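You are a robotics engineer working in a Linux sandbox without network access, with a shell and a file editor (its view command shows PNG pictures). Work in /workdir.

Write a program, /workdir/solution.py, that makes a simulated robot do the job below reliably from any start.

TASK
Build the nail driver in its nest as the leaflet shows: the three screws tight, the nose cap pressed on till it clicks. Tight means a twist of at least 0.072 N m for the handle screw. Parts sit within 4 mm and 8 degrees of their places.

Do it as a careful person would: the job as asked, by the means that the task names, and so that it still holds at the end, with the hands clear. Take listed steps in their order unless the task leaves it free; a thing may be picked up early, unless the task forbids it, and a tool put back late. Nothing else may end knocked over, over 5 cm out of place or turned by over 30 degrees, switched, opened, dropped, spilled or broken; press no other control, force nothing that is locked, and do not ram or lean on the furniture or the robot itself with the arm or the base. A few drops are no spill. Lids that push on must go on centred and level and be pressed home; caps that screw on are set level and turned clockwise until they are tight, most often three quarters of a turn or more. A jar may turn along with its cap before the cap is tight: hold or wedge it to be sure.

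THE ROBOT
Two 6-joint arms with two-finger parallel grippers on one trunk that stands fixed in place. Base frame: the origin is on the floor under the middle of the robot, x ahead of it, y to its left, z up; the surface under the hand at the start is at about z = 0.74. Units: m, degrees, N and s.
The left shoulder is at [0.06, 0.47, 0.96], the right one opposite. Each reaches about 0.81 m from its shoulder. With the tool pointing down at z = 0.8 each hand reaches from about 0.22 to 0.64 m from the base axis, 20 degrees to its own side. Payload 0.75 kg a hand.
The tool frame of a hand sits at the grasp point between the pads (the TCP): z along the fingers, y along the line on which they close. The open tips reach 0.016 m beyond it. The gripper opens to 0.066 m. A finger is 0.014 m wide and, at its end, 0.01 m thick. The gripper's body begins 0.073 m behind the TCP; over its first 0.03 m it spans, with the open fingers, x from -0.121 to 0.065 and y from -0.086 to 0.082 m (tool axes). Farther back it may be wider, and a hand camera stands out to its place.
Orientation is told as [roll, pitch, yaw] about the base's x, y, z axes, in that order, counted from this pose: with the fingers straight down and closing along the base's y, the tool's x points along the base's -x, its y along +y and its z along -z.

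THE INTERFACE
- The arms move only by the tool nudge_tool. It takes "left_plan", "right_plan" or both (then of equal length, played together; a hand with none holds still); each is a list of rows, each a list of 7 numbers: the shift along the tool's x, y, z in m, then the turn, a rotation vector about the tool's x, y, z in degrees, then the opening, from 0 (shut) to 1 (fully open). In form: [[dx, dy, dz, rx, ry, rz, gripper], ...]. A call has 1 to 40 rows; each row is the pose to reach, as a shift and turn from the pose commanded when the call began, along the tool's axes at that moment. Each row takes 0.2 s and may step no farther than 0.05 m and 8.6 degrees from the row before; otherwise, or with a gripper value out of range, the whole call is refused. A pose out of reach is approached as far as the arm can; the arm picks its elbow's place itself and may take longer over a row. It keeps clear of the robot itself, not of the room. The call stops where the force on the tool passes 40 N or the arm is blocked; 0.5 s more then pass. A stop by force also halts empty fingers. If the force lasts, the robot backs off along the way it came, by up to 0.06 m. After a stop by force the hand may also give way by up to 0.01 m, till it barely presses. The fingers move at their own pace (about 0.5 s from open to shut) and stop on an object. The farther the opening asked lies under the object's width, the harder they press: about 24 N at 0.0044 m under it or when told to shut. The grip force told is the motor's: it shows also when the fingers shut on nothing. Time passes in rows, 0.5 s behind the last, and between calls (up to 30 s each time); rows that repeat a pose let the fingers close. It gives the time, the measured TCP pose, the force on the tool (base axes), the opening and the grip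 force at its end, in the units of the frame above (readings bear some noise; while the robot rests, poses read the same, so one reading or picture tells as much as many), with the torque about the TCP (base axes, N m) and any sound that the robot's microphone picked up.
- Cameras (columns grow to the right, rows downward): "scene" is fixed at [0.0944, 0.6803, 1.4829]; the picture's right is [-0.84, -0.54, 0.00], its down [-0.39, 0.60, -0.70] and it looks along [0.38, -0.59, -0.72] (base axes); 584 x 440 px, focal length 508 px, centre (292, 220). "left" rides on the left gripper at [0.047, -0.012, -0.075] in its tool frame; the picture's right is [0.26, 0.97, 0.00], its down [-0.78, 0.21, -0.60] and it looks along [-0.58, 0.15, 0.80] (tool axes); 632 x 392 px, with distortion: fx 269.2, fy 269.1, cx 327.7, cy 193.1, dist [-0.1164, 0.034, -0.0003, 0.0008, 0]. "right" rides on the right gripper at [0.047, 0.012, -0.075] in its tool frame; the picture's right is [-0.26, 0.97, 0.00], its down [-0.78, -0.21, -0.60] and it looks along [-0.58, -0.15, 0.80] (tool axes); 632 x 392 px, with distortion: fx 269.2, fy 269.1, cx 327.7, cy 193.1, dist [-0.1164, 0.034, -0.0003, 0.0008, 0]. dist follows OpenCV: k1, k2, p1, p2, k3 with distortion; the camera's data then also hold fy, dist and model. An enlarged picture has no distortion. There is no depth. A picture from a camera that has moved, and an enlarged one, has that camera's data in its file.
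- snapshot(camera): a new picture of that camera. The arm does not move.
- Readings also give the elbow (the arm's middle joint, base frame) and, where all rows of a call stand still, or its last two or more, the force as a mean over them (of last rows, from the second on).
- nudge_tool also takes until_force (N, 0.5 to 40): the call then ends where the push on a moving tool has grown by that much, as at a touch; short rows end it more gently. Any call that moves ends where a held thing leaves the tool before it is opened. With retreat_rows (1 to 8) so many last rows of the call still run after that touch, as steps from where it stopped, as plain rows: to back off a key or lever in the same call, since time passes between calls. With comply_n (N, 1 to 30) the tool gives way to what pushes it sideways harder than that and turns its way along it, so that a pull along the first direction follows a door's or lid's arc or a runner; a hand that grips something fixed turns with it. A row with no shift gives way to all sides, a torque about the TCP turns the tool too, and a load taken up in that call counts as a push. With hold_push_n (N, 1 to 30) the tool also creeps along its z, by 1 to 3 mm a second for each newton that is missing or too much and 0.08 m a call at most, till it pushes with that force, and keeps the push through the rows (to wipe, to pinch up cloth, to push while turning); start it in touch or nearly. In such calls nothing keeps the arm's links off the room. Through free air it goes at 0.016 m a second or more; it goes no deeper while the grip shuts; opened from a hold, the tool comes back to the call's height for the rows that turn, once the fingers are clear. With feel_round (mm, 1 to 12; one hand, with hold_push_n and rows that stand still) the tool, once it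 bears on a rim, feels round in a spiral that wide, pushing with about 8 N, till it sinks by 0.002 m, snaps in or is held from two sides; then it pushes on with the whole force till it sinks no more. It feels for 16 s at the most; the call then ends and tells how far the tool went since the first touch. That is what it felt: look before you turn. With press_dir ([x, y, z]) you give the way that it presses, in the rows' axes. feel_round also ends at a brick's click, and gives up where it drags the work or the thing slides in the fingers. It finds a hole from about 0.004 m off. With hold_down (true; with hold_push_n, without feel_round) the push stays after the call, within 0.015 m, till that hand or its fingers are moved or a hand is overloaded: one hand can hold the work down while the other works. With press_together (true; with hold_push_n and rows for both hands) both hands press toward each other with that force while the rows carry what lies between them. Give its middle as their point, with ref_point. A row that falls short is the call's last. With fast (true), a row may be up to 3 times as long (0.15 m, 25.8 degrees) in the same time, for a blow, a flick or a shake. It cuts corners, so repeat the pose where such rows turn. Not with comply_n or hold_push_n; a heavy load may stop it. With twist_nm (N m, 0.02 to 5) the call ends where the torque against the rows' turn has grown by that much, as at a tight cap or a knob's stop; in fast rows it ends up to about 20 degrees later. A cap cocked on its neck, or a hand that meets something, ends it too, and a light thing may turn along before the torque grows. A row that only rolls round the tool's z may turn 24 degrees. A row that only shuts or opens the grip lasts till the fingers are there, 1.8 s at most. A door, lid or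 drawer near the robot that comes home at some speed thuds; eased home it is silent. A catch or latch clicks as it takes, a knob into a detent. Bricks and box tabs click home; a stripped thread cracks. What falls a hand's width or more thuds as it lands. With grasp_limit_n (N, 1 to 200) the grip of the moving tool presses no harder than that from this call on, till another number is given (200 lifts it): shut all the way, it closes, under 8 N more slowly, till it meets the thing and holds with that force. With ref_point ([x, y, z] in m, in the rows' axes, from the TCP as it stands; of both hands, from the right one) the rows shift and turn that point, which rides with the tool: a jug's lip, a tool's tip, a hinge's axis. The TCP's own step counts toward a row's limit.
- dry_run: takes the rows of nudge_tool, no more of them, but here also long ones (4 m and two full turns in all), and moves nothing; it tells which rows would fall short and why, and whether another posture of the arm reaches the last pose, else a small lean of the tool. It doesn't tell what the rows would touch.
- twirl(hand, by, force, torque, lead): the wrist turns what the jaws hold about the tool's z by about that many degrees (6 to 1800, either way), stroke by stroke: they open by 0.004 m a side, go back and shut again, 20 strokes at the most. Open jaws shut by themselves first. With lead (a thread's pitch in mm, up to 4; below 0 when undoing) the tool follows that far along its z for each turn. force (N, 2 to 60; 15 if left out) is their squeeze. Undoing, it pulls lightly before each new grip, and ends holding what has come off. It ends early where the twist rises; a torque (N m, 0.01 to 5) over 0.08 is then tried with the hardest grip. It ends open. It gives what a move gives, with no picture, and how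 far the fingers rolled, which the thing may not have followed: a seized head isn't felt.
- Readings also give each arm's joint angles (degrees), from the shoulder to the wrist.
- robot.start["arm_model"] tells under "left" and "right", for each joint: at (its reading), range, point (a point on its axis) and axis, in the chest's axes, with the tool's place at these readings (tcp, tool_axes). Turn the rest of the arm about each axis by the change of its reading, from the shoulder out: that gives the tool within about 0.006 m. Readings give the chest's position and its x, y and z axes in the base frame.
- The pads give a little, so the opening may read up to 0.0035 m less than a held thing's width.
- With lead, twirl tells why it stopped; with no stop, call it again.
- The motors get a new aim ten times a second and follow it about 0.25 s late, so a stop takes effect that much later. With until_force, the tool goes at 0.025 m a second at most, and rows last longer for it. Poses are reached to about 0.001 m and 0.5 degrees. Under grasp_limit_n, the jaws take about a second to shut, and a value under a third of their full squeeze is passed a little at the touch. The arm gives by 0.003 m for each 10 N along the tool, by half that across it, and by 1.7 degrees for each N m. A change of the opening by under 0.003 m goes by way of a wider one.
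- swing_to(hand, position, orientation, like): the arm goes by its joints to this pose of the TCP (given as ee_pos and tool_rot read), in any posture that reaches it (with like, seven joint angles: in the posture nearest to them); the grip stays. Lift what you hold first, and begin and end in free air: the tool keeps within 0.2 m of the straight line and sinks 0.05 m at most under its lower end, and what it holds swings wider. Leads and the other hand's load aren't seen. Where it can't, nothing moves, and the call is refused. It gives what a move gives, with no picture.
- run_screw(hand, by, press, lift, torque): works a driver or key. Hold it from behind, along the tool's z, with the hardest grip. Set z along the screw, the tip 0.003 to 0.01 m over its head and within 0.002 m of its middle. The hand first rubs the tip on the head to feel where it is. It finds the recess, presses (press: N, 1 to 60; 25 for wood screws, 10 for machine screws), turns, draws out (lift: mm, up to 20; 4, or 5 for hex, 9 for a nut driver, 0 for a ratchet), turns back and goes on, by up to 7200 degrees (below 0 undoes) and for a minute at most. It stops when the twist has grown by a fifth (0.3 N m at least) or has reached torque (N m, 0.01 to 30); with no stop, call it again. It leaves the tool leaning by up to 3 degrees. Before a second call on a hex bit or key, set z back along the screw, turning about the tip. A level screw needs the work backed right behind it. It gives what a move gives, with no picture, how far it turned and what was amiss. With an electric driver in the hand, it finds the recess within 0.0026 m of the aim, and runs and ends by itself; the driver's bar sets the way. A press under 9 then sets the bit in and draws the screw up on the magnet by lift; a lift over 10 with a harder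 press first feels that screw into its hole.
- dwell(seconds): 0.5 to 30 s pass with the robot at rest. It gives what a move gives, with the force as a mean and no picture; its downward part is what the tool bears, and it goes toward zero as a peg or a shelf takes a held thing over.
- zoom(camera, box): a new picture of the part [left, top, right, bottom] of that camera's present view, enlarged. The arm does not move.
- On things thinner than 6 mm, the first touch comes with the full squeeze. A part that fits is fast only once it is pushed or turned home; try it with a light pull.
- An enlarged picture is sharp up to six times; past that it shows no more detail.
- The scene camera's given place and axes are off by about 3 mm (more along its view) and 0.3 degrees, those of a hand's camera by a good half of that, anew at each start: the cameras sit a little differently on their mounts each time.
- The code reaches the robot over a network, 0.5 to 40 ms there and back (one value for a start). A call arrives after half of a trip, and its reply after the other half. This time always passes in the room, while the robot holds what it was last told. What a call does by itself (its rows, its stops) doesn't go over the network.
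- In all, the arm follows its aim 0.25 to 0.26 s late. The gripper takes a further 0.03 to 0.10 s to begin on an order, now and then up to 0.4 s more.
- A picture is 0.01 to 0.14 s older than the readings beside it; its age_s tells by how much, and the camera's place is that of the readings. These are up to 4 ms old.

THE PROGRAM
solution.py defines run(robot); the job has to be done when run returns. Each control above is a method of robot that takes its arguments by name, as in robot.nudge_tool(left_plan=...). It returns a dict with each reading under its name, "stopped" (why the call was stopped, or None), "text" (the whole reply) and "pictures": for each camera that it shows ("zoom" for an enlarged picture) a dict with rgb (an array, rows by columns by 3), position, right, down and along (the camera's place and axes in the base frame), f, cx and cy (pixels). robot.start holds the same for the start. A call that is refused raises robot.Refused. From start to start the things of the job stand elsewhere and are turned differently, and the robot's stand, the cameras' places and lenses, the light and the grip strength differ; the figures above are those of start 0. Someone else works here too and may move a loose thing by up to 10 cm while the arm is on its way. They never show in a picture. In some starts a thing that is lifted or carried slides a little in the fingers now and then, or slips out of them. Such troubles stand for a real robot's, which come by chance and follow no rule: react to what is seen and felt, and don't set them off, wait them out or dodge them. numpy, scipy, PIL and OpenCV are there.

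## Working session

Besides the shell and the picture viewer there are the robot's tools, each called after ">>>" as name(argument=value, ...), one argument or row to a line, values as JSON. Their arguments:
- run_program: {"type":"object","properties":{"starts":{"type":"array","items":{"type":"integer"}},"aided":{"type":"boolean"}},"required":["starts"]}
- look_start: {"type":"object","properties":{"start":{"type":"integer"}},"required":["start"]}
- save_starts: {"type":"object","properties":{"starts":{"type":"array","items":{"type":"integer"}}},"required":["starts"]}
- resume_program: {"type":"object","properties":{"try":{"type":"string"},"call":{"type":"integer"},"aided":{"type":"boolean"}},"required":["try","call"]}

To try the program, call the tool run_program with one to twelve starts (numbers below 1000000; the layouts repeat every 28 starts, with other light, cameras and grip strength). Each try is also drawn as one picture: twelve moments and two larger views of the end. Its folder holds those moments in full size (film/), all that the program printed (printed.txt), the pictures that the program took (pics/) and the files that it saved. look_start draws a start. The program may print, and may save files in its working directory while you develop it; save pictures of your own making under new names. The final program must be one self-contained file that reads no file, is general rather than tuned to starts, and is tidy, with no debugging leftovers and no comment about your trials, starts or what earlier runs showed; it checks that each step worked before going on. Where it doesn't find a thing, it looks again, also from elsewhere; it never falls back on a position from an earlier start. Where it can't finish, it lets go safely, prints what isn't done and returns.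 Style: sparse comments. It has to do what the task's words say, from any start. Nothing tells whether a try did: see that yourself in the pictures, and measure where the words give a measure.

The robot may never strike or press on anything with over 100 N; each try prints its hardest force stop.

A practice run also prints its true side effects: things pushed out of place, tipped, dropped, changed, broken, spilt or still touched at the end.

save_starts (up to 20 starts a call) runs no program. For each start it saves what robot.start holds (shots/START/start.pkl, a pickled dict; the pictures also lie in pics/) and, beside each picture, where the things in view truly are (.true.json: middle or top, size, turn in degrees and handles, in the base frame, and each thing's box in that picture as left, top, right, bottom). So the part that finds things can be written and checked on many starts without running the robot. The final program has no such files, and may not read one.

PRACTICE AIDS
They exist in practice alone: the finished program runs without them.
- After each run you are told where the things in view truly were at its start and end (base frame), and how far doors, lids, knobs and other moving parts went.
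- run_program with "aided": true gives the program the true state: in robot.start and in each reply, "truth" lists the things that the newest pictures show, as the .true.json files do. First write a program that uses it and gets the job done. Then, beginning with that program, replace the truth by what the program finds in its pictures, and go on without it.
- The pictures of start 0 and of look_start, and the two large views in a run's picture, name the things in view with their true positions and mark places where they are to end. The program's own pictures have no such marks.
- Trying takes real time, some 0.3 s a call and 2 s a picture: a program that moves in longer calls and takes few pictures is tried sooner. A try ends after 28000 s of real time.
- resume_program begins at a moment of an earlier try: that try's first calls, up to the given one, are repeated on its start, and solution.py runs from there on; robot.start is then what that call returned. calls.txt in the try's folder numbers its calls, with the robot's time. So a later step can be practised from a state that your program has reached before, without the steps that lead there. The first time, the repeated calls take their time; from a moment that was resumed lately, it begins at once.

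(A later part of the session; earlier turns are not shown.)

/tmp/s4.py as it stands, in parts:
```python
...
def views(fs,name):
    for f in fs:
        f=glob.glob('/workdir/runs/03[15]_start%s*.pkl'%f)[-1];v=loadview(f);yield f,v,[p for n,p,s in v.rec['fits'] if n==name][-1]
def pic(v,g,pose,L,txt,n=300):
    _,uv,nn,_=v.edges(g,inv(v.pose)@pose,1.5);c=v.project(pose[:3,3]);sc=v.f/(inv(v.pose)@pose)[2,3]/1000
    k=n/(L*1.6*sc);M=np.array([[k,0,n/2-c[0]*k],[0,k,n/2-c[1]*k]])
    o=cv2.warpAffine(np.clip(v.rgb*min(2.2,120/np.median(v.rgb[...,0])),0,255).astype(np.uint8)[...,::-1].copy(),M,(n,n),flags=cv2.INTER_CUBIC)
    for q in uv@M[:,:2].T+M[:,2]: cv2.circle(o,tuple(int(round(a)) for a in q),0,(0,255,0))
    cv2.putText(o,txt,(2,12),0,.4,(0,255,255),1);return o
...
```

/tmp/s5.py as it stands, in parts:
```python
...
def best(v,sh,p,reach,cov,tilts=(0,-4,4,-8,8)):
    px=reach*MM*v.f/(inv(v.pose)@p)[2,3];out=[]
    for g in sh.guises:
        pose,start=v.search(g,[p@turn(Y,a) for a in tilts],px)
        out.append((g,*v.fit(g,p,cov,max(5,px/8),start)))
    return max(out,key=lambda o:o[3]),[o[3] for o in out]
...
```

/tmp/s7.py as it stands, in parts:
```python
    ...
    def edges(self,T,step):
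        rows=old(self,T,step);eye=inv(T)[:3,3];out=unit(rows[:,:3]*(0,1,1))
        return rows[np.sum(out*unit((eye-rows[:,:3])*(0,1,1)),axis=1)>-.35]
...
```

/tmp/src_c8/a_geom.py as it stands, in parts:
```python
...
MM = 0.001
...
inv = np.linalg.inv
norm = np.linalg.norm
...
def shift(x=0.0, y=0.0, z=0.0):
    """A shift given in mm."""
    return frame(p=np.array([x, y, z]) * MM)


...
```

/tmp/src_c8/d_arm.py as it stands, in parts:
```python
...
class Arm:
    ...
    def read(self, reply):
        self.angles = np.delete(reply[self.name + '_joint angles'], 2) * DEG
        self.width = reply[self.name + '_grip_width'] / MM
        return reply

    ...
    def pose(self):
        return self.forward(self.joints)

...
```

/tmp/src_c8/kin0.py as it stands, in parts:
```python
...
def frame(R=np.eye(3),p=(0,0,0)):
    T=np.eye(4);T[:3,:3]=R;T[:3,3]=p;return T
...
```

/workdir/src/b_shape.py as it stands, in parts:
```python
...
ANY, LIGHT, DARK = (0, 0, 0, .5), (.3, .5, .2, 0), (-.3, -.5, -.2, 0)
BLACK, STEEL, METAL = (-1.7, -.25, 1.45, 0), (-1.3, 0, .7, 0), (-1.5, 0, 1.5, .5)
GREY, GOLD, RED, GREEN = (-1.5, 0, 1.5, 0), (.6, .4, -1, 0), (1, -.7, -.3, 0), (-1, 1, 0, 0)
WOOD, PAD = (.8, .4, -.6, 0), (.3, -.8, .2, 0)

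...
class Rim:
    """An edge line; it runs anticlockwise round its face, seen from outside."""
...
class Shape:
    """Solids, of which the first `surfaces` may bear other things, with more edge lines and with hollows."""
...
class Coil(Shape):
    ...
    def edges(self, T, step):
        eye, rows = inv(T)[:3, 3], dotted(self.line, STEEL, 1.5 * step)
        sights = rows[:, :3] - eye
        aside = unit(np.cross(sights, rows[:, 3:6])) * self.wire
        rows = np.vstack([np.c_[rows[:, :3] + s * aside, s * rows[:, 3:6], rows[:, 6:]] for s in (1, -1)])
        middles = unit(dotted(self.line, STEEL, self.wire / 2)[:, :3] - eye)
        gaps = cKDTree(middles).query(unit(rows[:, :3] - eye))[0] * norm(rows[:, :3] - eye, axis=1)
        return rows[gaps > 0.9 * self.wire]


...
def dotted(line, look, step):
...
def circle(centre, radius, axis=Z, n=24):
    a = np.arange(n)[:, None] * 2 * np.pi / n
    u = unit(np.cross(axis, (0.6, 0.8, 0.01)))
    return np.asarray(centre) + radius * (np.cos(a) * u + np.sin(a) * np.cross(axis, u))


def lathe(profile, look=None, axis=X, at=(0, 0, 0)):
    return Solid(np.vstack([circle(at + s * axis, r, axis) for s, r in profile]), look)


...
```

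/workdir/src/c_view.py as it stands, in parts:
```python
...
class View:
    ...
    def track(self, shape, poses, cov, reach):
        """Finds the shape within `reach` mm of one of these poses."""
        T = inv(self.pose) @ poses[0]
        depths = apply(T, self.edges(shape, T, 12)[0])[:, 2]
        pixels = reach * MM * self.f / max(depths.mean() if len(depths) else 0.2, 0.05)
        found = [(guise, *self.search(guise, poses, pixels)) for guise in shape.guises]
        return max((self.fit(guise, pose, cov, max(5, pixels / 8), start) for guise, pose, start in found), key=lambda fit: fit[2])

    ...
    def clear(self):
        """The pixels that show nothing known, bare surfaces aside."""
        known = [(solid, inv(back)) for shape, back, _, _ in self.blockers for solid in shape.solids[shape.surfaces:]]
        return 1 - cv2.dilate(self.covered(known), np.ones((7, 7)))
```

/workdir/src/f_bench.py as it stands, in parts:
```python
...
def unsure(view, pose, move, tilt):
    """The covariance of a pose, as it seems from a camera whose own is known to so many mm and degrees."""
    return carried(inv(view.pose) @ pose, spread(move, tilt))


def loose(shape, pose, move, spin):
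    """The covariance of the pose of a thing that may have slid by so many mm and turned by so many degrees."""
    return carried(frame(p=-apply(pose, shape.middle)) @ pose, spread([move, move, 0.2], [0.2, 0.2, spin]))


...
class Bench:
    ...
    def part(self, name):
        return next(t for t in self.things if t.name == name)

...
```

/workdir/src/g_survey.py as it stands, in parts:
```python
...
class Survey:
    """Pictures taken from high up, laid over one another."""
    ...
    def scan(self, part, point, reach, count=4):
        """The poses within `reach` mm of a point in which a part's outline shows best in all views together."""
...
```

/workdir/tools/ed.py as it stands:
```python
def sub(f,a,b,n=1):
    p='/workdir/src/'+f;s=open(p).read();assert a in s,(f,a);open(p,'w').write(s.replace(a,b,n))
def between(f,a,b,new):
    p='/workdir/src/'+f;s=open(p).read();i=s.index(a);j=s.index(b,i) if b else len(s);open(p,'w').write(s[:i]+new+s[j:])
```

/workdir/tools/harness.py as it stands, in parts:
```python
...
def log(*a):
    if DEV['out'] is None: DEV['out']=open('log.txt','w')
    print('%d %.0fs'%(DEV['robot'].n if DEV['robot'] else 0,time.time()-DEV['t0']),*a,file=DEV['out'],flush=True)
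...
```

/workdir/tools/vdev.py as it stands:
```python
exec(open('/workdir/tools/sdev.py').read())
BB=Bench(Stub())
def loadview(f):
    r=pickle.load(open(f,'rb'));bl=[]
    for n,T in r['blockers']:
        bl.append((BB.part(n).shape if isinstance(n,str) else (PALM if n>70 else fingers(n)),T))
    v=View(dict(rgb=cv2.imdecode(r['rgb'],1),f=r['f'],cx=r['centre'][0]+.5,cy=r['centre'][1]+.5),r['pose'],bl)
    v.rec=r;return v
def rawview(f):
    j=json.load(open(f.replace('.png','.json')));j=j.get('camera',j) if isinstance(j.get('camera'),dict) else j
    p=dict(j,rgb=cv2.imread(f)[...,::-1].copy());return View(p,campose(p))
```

```bash
cd /workdir; python3 - <<'E'
exec(open('/workdir/tools/ed.py').read())
sub('b_shape.py','WOOD, PAD = (.8, .4, -.6, 0), (.3, -.8, .2, 0)','WOOD, PAD, WIRE = (.8, .4, -.6, 0), (.3, -.8, .2, 0), (0, 0, 0, .28)')
sub('b_shape.py','dotted(self.line, STEEL, 1.5','dotted(self.line, WIRE, 1.5')
sub('b_shape.py','dotted(self.line, STEEL, self','dotted(self.line, WIRE, self')
E
cat > /tmp/w1.py <<'E'
import sys;sys.argv.append('x');exec(open('/tmp/s4.py').read())
import re
S=[]
for d in sorted(glob.glob('/workdir/runs/03[05]_*')):
    for l in open(d+'/log.txt'):
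        m=re.match(r'(\d+) \d+s sight screw (\S+)',l)
        if m: S+=[(f,float(m.group(2))) for f in glob.glob(d+'/v%04d_*.pkl'%int(m.group(1)))[:1]]
pickle.dump(S,open('/tmp/screwsights.pkl','wb'));print(len(S))
def screw(look,rim=ANY):
    return Shape([lathe([(-24.9, 1.7), (-24.1, 2.3), (0, 2.3)], look, Z), lathe([(0, 4.4), (2.6, 4.4), (4, 3.5)], look, Z)], [Rim(circle((0, 0, 4), 2.9),look=rim)])
o=[];tab=[]
for f,s0 in S:
    v=loadview(f);p=v.rec['fits'][-1][1];row=[];R=[]
    v.blockers=[b for b in v.blockers if not (b[0] is BB.part('screw').shape and norm((v.pose@inv(b[1]))[:3,3]-p[:3,3])<.01)]
    for look in(METAL,ANY,(0,0,0,.8)):
        sh=screw(look);T,c,s=v.track(sh,[p],loose(sh,p,4,4)+unsure(v,p,.7,.2),8);R.append((sh,T,s));row+=[s]
    neg=[max(v.track(sh,[q],loose(sh,p,4,4),8)[2] for q in [frame(p=np.array(d)*MM)@p for d in((18,0,0),(-18,0,0),(0,18,0),(0,-18,0))]) for sh,_,_ in R]
    tab.append(row+neg);sh,T,s=R[1]
    im=pic(v,sh,T@shift(z=-8)@shift(z=8),26,'%s %.2f %.2f %.2f'%(f.split('start')[1][:3],*row),170)
    o.append(im)
tab=np.array(tab);print(np.percentile(tab,(0,10,50,90,100),axis=0))
while len(o)%9: o.append(o[0]*0)
cv2.imwrite('/tmp/m.png',np.vstack([np.hstack(o[i:i+9]) for i in range(0,len(o),9)]))
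E
python3 /tmp/w1.py
```

```text
22
[[0.29 0.35 0.35 0.14 0.11 0.2 ]
 [0.36 0.46 0.52 0.17 0.17 0.23]
 [0.62 0.68 0.7  0.22 0.23 0.28]
 [0.79 0.8  0.84 0.37 0.35 0.42]
 [0.83 0.82 0.89 0.51 0.51 0.54]]
```

View /tmp/m.png

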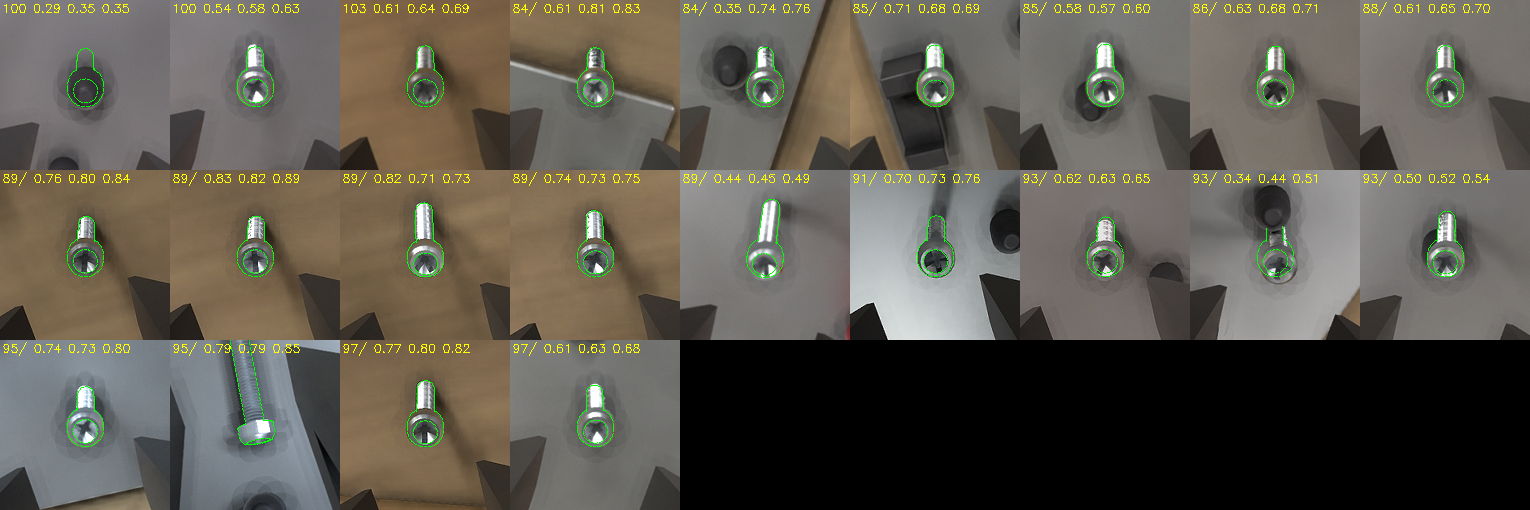

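```bash
cd /workdir; cat > /tmp/w2.py <<'E'
import sys;sys.argv.append('x');exec(open('/tmp/s4.py').read())
import re
S=[]
for d in sorted(glob.glob('/workdir/runs/035_*')):
    for l in open(d+'/log.txt'):
        m=re.match(r'(\d+) \d+s inspect screw \[(.*)\] \d+ (\S+) (\S+)',l)
        if m: S.append((d,int(m.group(1)),np.array(m.group(2).split(),float)*MM,float(m.group(3)),sorted(glob.glob(d+'/v%04d_*.pkl'%int(m.group(1))))[:3]))
def survey(fs):
    sv=Survey(BB,[]);sv.views=[loadview(f) for f in fs];sv.masks=[v.clear() for v in sv.views]
    for t in BB.things: t.pose=None
    for n,T in sv.views[0].rec['blockers']:
        if isinstance(n,str) and n!='screw': BB.part(n).pose=T
    return sv
def screw(look,rim=ANY):
    return Shape([lathe([(-24.9, 1.7), (-24.1, 2.3), (0, 2.3)], look, Z), lathe([(0, 4.4), (2.6, 4.4), (4, 3.5)], look, Z)], [Rim(circle((0, 0, 4), 2.9),look=rim)])
P=BB.part('screw')
if sys.argv[1]=='x':
  print(len(S));o=[]
  for d,n,pt,s0,fs in S:
    if len(fs)<3: continue
    sv=survey(fs);res=[]
    for look in((0,0,0,.7),):
        P.shape=screw(look);poses=sv.scan(P,pt,14+29/6);sv.best(P.shape,[[T] for T in poses],3,.55);res.append((sv.score,sv.debug[1],sv.merits[0]))
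    sc,T,m=res[0];v=sv.views[1];T=poses[0] if T is None else T
    im=np.clip(v.rgb*min(2.2,120/np.median(v.rgb[...,0])),0,255).astype(np.uint8)[...,::-1].copy()
    for q in v.edges(P.shape,inv(v.pose)@T,4)[1]: cv2.circle(im,tuple(int(round(a)) for a in q),1,(0,255,0),-1)
    im=cv2.resize(im[36:356,156:476],(150,150),interpolation=cv2.INTER_AREA);cv2.putText(im,'%s/%d %.2f>%.2f'%(d.split('start')[1],n,s0,sc),(1,10),0,.36,(0,255,255),1);cv2.putText(im,'m%.2f'%m,(1,145),0,.36,(0,255,255),1);o.append(im)
  while len(o)%10: o.append(o[0]*0)
  cv2.imwrite('/tmp/m.png',np.vstack([np.hstack(o[i:i+10]) for i in range(0,len(o),10)]))
E
time python3 /tmp/w2.py
```

```text
108
real	4m31.629s
user	3m47.909s
sys	0m31.312s
```

View /tmp/m.png

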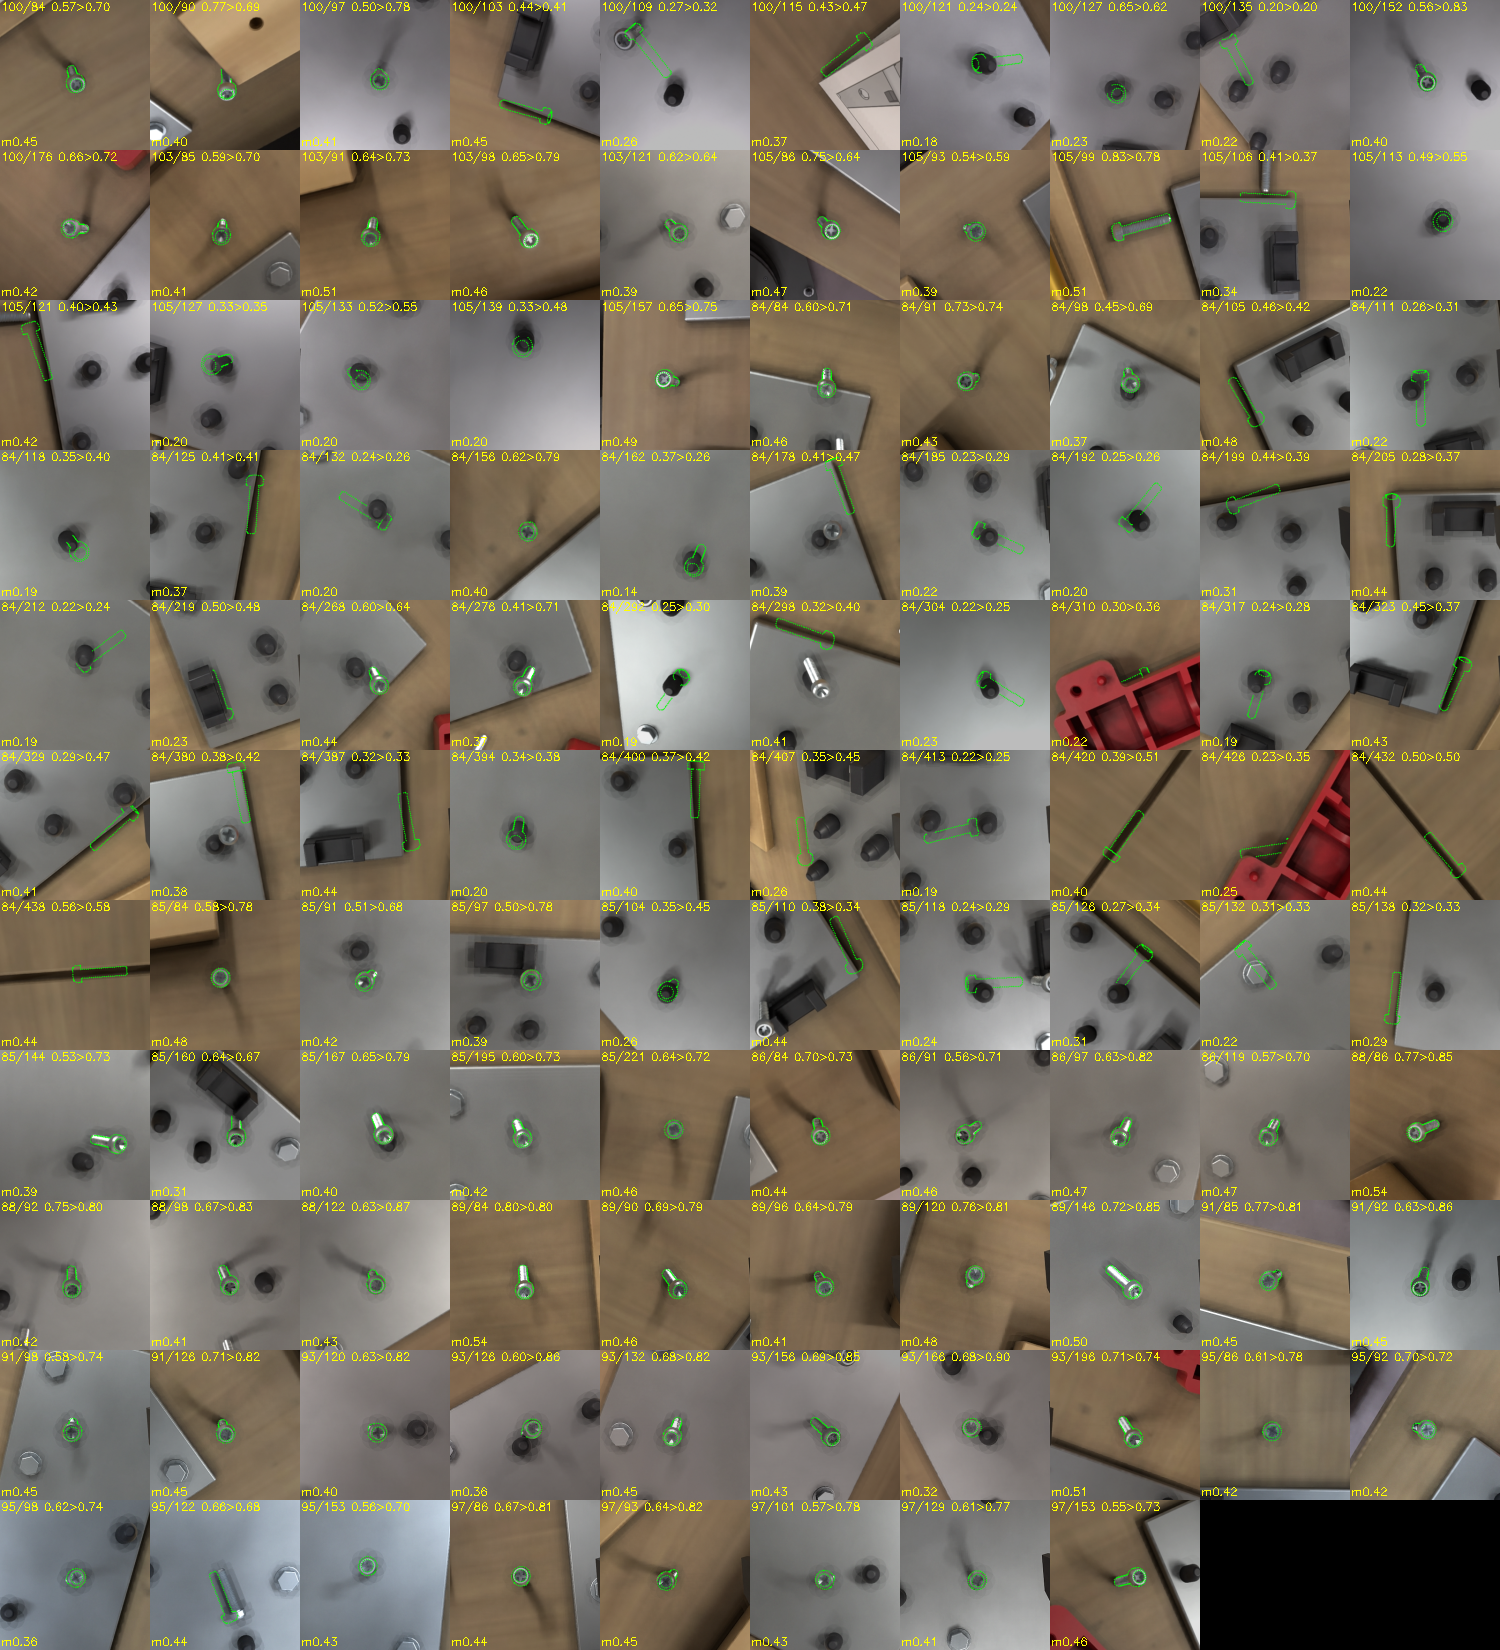

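```bash
cd /workdir; wc -l src/*.py tools/*.py
```

```text
    89 src/a_geom.py
   165 src/b_shape.py
   159 src/c_view.py
   232 src/d_arm.py
   158 src/e_parts.py
   293 src/f_bench.py
   199 src/g_survey.py
   129 src/h_search.py
    60 src/i_plan.py
   222 src/j_hands.py
    76 src/k_driver.py
    25 src/kin0.py
   188 src/m_job.py
    54 tools/dev.py
     4 tools/ed.py
    73 tools/harness.py
    21 tools/kin.py
    32 tools/lay.py
    14 tools/lint.py
     9 tools/main_dev.py
    14 tools/mont.py
    29 tools/sdev.py
    26 tools/sum.py
    11 tools/vdev.py
    36 tools/viz.py
  2318 total
```

```bash
cd /workdir; cat src/a_geom.py src/d_arm.py
```

```text
"""Builds the nail driver in its nest, guided by the hand cameras."""
import itertools
from collections import namedtuple
from contextlib import contextmanager

import cv2
import numpy as np
from scipy.optimize import least_squares
from scipy.spatial import ConvexHull, cKDTree
from scipy.spatial.transform import Rotation

MM = 0.001
DEG = np.pi / 180
TABLE = 0.74
PLATE = 0.006
X, Y, Z = np.eye(3)
inv = np.linalg.inv
norm = np.linalg.norm


class Failed(Exception):
    """A step did not work."""


# ---------------------------------------------------------------- geometry

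def rot(v):
    return cv2.Rodrigues(np.asarray(v, float))[0]


def rotvec(R):
    return Rotation.from_matrix(R).as_rotvec()


def frame(R=np.eye(3), p=(0, 0, 0)):
    T = np.eye(4)
    T[:3, :3], T[:3, 3] = R, p
    return T


def shift(x=0.0, y=0.0, z=0.0):
    """A shift given in mm."""
    return frame(p=np.array([x, y, z]) * MM)


def turn(axis, degrees):
    return frame(rot(np.asarray(axis) * degrees * DEG))


def flat(x, y, z, yaw):
    return frame(rot(Z * yaw), (x, y, z))


def twist(d):
    return frame(rot(d[3:]), d[:3])


def untwist(T):
    return np.r_[T[:3, 3], rotvec(T[:3, :3])]


def apply(T, P):
    return np.asarray(P) @ T[:3, :3].T + T[:3, 3]


def unit(v):
    return v / np.sqrt(np.sum(v * v, axis=-1, keepdims=True) + 1e-24)


def heading(T):
    return np.arctan2(T[1, 0], T[0, 0])


def angle(a, b):
    return np.arccos(np.clip(unit(a) @ unit(b), -1, 1)) / DEG


def spread(move, tilt):
    """Covariance of a pose from its deviations in mm and degrees."""
    return np.diag(np.r_[np.ones(3) * move * MM, np.ones(3) * tilt * DEG] ** 2 + 1e-14)


def carried(T, cov):
    """The covariance of a pose's error, as felt in a frame T that rides with it."""
    R, A = T[:3, :3].T, np.zeros((6, 6))
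    A[:3, :3] = A[3:, 3:] = R
    A[:3, 3:] = R @ np.cross(np.eye(3), T[:3, 3]).T
    return A @ cov @ A.T


# ---------------------------------------------------------------- arms

UPPER, FORE, HAND, SPAN = np.array([0.06, 0, 0.3]), 0.3, 0.2, 66.0
STRETCH = 0.598
LOWEST = np.array([-170, -100, 5, -170, 12, -170]) * DEG
HIGHEST = np.array([170, 69, 172, 170, 122, 170]) * DEG
GIVE = np.array([0.2, 0.4, 0.22, 1.4, 0.6, 3.3])
NOTICED = np.array([0.05, 0.06, 0.1, 0.15, 0.12, 0.25]) * DEG
DOWN = np.diag([-1.0, 1, -1])


TIP = np.array([2.9, 0, 17.15])


def fingers(width):
    solids = []
    for s in (-1, 1):
        def cut(z, xs, ys):
            return [(x, s * (width / 2 + y), z) for x in xs for y in ys]
        solids += [Solid(cut(TIP[2], (-2.06, 7.93), (0.1, 1.94)) + cut(-20, (-15, 15.5), (3.6, 17.9)), DARK),
                   Solid(cut(-19, (-15, 15.5), (3, 17.9)) + cut(-38, (-22, 22), (4, 24))
                         + cut(-47, (-26, 29), (5, 24)) + cut(-73, (-26, 29), (5, 24)))]
    return Shape(solids)


PALM = Shape([block((-22, 22), (-86, 86), (-103, -72)), block((20, 66), (-24, 24), (-94, -69)),
              Solid([(x, y, z) for x, z in ((-106, -94), (-121, -118), (-80, -142), (-30, -135), (-30, -85))
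                     for y in (-26, 26)]),
              block((-34, 34), (-34, 34), (-235, -100))])
FINGER_POINTS = np.vstack([s.cloud(step * MM) for s, step in zip(fingers(0).solids, (2, 6, 2, 6))])
PALM_POINTS = PALM.cloud(12)
OPEN = fingers(SPAN)
HAND_POINTS = np.vstack([PALM.cloud(22), OPEN.cloud(15)])
FOREARM_POINTS = Shape([block((-30, 30), (-30, 30), (-200, 30))]).cloud(15)


class Lost(Failed):
    """A part is not where it was thought to be, or has left the fingers."""


class Arm:
    """One arm. Its joints sag and stick, so each command leads the wanted angles by a learned amount."""

    def __init__(self, robot, name):
        self.robot, self.name = robot, name
        self.side = s = 1 if name == 'right' else -1
        self.shoulder = np.array([0.06, -s * 0.47, 0.96])
        axes = np.array([[-s * .2562, .9666, 0], [-.7756, -s * .2058, -.5966], [-.5767, -s * .1527, .8025]])
        self.mount = frame(rot(rotvec(axes.T)), (0.0471, s * 0.0126, -0.075))
        self.offsets = np.zeros(6)
        self.learned = np.zeros((3, 6))
        self.opening, self.load = SPAN, 0.0
        self.held = self.hold = self.held_width = None
        self.aim = None
        self.read(robot.start)

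    def read(self, reply):
        self.angles = np.delete(reply[self.name + '_joint angles'], 2) * DEG
        self.width = reply[self.name + '_grip_width'] / MM
        return reply

    @property
    def joints(self):
        return self.angles + self.offsets

    @property
    def pose(self):
        return self.forward(self.joints)

    def links(self, q):
        waist = rot(Z * self.side * q[0])
        fore = waist @ rot(Y * (q[1] + q[2]))
        return waist @ rot(Y * q[1]), fore, fore @ rot(Z * self.side * q[3]) @ rot(Y * q[4]) @ rot(Z * self.side * q[5])

    def forward(self, q):
        upper, fore, tool = self.links(q)
        return frame(tool, self.shoulder + upper @ UPPER + FORE * fore[:, 2] + HAND * tool[:, 2])

    def forearm(self, T):
        return frame(self.links(self.inverse(T))[1], T[:3, 3] - HAND * T[:3, 2])

    def body(self, T):
        """Points on the hand, the forearm and what is held."""
        return np.vstack([apply(T, HAND_POINTS), apply(self.forearm(T), FOREARM_POINTS)]
                         + ([apply(T @ self.hold, self.held.points)] if self.held else []))

    def stretch(self, T):
        return norm(T[..., :3, 3] - HAND * T[..., :3, 2] - self.shoulder, axis=-1)

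    def inverse(self, T):
        """The joint angles for a pose, or for the nearest one within reach."""
        wrist = T[:3, 3] - HAND * T[:3, 2] - self.shoulder
        upper, bend = norm(UPPER), np.arctan2(UPPER[0], UPPER[2])
        elbow = np.arccos((min(norm(wrist), STRETCH + 0.003) ** 2 - upper ** 2 - FORE ** 2) / (2 * upper * FORE))
        lift = np.arccos(unit(wrist)[2]) - np.arctan2(FORE * np.sin(elbow), upper + FORE * np.cos(elbow)) - bend
        waist = np.arctan2(wrist[1], wrist[0])
        M = (rot(Z * waist) @ rot(Y * (lift + elbow + bend))).T @ T[:3, :3]
        return np.array([self.side * waist, lift, elbow + bend, self.side * np.arctan2(M[1, 2], M[0, 2]),
                         np.arccos(np.clip(M[2, 2], -1, 1)), self.side * np.arctan2(M[2, 1], -M[2, 0])])

    def reaches(self, T, margin=0):
        if not 0.16 < self.stretch(T) < STRETCH:
            return False
        q = self.inverse(T) - self.offsets
        return bool((np.minimum(q - LOWEST, HIGHEST - q) > margin * DEG * np.array([1, 0.2, 1, 1, 1, 1])).all())

    def strain(self, T):
        """How awkward tool poses are; infinite out of reach."""
        stretch, lean = self.stretch(T), np.arccos(np.clip(-T[..., 2, 2], -1, 1)) / DEG
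        cost = (lean / 30) ** 2 + (np.maximum(stretch - 0.55, 0) / 0.04) ** 2
        return np.where((stretch < STRETCH - 0.005) & (lean < 75), cost, np.inf)

    def lead(self, q, way, force=np.zeros(3)):
        """How far the command must lie beyond the joints to move them this way (0: to stay) against a force."""
        upper, fore, tool = self.links(q)
        axes = np.array([self.side * Z, upper[:, 1], upper[:, 1], self.side * fore[:, 2],
                         fore @ rot(Z * self.side * q[3]) @ Y, self.side * tool[:, 2]])
        levers = HAND * tool[:, 2] + np.outer([1, 1, 1, 0, 0, 0], FORE * fore[:, 2])
        levers[:2] += upper @ UPPER
        torque = np.sum(axes * np.cross(levers, force + self.load * Z), axis=1)
        out = np.sin(q[1] + 0.2) - 0.7
        sag = np.r_[0, -1.42 - 1.1 * out, -0.25, 0.5 * axes[3:] @ np.cross(tool[:, 2], Z)]
        friction = np.array([0.16, 1.2 + 0.6 * out, 0.5, 0.17, 0.3, 0.3])
        return (sag + way * friction + GIVE * torque) * DEG + self.learned[np.int32(way), np.arange(6)]

    def settle(self):
        """Makes the commanded pose known, without moving."""
        self.aim = self.angles + self.lead(self.joints, np.zeros(6))
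        T = self.forward(self.aim)
        self.read(self.robot.swing_to(
            hand=self.name, position=T[:3, 3].tolist(),
            orientation=Rotation.from_matrix(T[:3, :3] @ DOWN).as_euler('xyz', degrees=True).tolist()))

    def play(self, aims, **options):
        """Sends commanded joint angles, as rows short enough for the robot."""
        steps, last = [], self.aim
        for q in aims:
            d = untwist(inv(self.forward(last)) @ self.forward(q))
            n = int(max(norm(d[:3]) / 0.045, norm(d[3:]) / (7.8 * DEG))) + 1
            steps += [last + (q - last) * (k + 1) / n for k in range(n)]
            last = q
        for first in range(0, len(steps), 40):
            back = inv(self.forward(self.aim))
            rows = [untwist(back @ self.forward(q)) for q in steps[first:first + 40]]
            plan = [[*d[:3], *d[3:] / DEG, self.opening / SPAN] for d in rows]
            reply = self.read(self.robot.nudge_tool(**{self.name + '_plan': plan}, **options))
            self.aim = steps[first:first + 40][-1]
            if reply['stopped'] or 'out of reach' in reply['text'] or 'would meet' in reply['text']:
                log('STOP', reply['stopped'], reply['text'][-400:])
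                self.settle()
                break
        if self.held and self.width < self.held_width - 3:
            part, self.held, self.load = self.held, None, 0.0
            raise Lost(part)
        return reply

    def follow(self, path, force=None, seconds=0.4, free=True):
        """Moves along a list of joint angles, ends with a push if asked, and rests with the joints unstrained."""
        aims, way, anchor = [], np.zeros(6), self.joints
        for q in path:
            moved = abs(q - anchor) > NOTICED
            way = np.where(moved, np.sign(q - anchor), way)
            if not aims:
                aims.append(anchor + self.lead(anchor, way))
            anchor = np.where(moved, q, anchor)
            aims.append(q + self.lead(q, way))
        if force is not None:
            aims += [q + self.lead(q, way, force * t) for t in (0.25, 0.5, 0.75, 1)]
        aims += aims[-1:] * round(seconds / 0.2) + [q + self.lead(q, np.zeros(6))]
        reply = self.play(np.array(aims) - self.offsets)
        if free and force is None and not reply['stopped']:
            miss = np.clip(q - self.joints, -0.5 * DEG, 0.5 * DEG) * abs(way)
            self.learned[np.int32(way), np.arange(6)] += 0.25 * miss
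            self.learned[0] = self.learned[1:].mean(axis=0)
        return reply

    def straight(self, goal, step=0.012, start=None):
        start = self.pose if start is None else start
        move, spin = goal[:3, 3] - start[:3, 3], rotvec(goal[:3, :3] @ start[:3, :3].T)
        n = int(max(norm(move) / step, norm(spin) / (5 * DEG))) + 1
        return [self.inverse(frame(rot(spin * t) @ start[:3, :3], start[:3, 3] + move * t))
                for t in np.arange(1, n + 1) / n]

    def sweep(self, goal, start=None):
        """A path by the joints, with the hand's height changing evenly."""
        start = self.pose if start is None else start
        a, b = self.inverse(start), self.inverse(goal)
        n = int(max(norm(goal[:3, 3] - start[:3, 3]) / 0.03, abs(b - a).max() / (6 * DEG))) + 1
        path = []
        for t in np.arange(1, n + 1) / n:
            T = self.forward(a + (b - a) * t)
            T[2, 3] = max(T[2, 3], start[2, 3] + (goal[2, 3] - start[2, 3]) * t)
            path.append(self.inverse(T))
        return path

    def miss(self, goal):
        """How far, in mm, the fingertips or the held part's leading point are from where this pose puts them."""
        point = apply(self.hold, self.held.lead) if self.held else TIP * MM
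        return (apply(goal, point) - apply(self.pose, point)) / MM

    def go(self, goal, within=None, step=0.012, free=True):
        """Goes straight to a pose; with `within` (mm), corrects until it is that near."""
        self.follow(self.straight(goal, step), free=free)
        for _ in range(4 if within else 0):
            if norm(self.miss(goal) * (1, 1, 0.6)) < within:
                break
            self.follow(self.straight(goal))

    def rub(self, goal, axis, radius=5):
        """Circles round a pose, across an axis, so that what is held can slip into its place."""
        ring = circle(np.zeros(3), radius * MM, axis, 8)
        sizes = np.interp(range(34), (0, 22, 33), (0.2, 1, 0))
        self.follow([self.inverse(frame(p=size * ring[k % 8]) @ goal) for k, size in enumerate(sizes)], free=False)

    def push(self, way, force, seconds):
        """Presses on what the hand touches, and eases off again."""
        return self.follow([self.inverse(frame(p=5 * MM * way) @ self.pose)], force * way, seconds)

    def grip(self, opening, **options):
        self.opening = float(np.clip(opening, 0, SPAN))
        return self.play([self.aim] * 3, **options)

    def take(self, part, hold):
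        self.held, self.hold, self.held_width, self.load = part, hold, self.width, part.weight

    def let_go(self, gap):
        self.held, self.load = None, 0.0
        self.grip(self.held_width + 2 + gap)

    def picture(self, box):
        return self.robot.zoom(camera=self.name, box=[int(v) for v in box])['pictures']['zoom']
```

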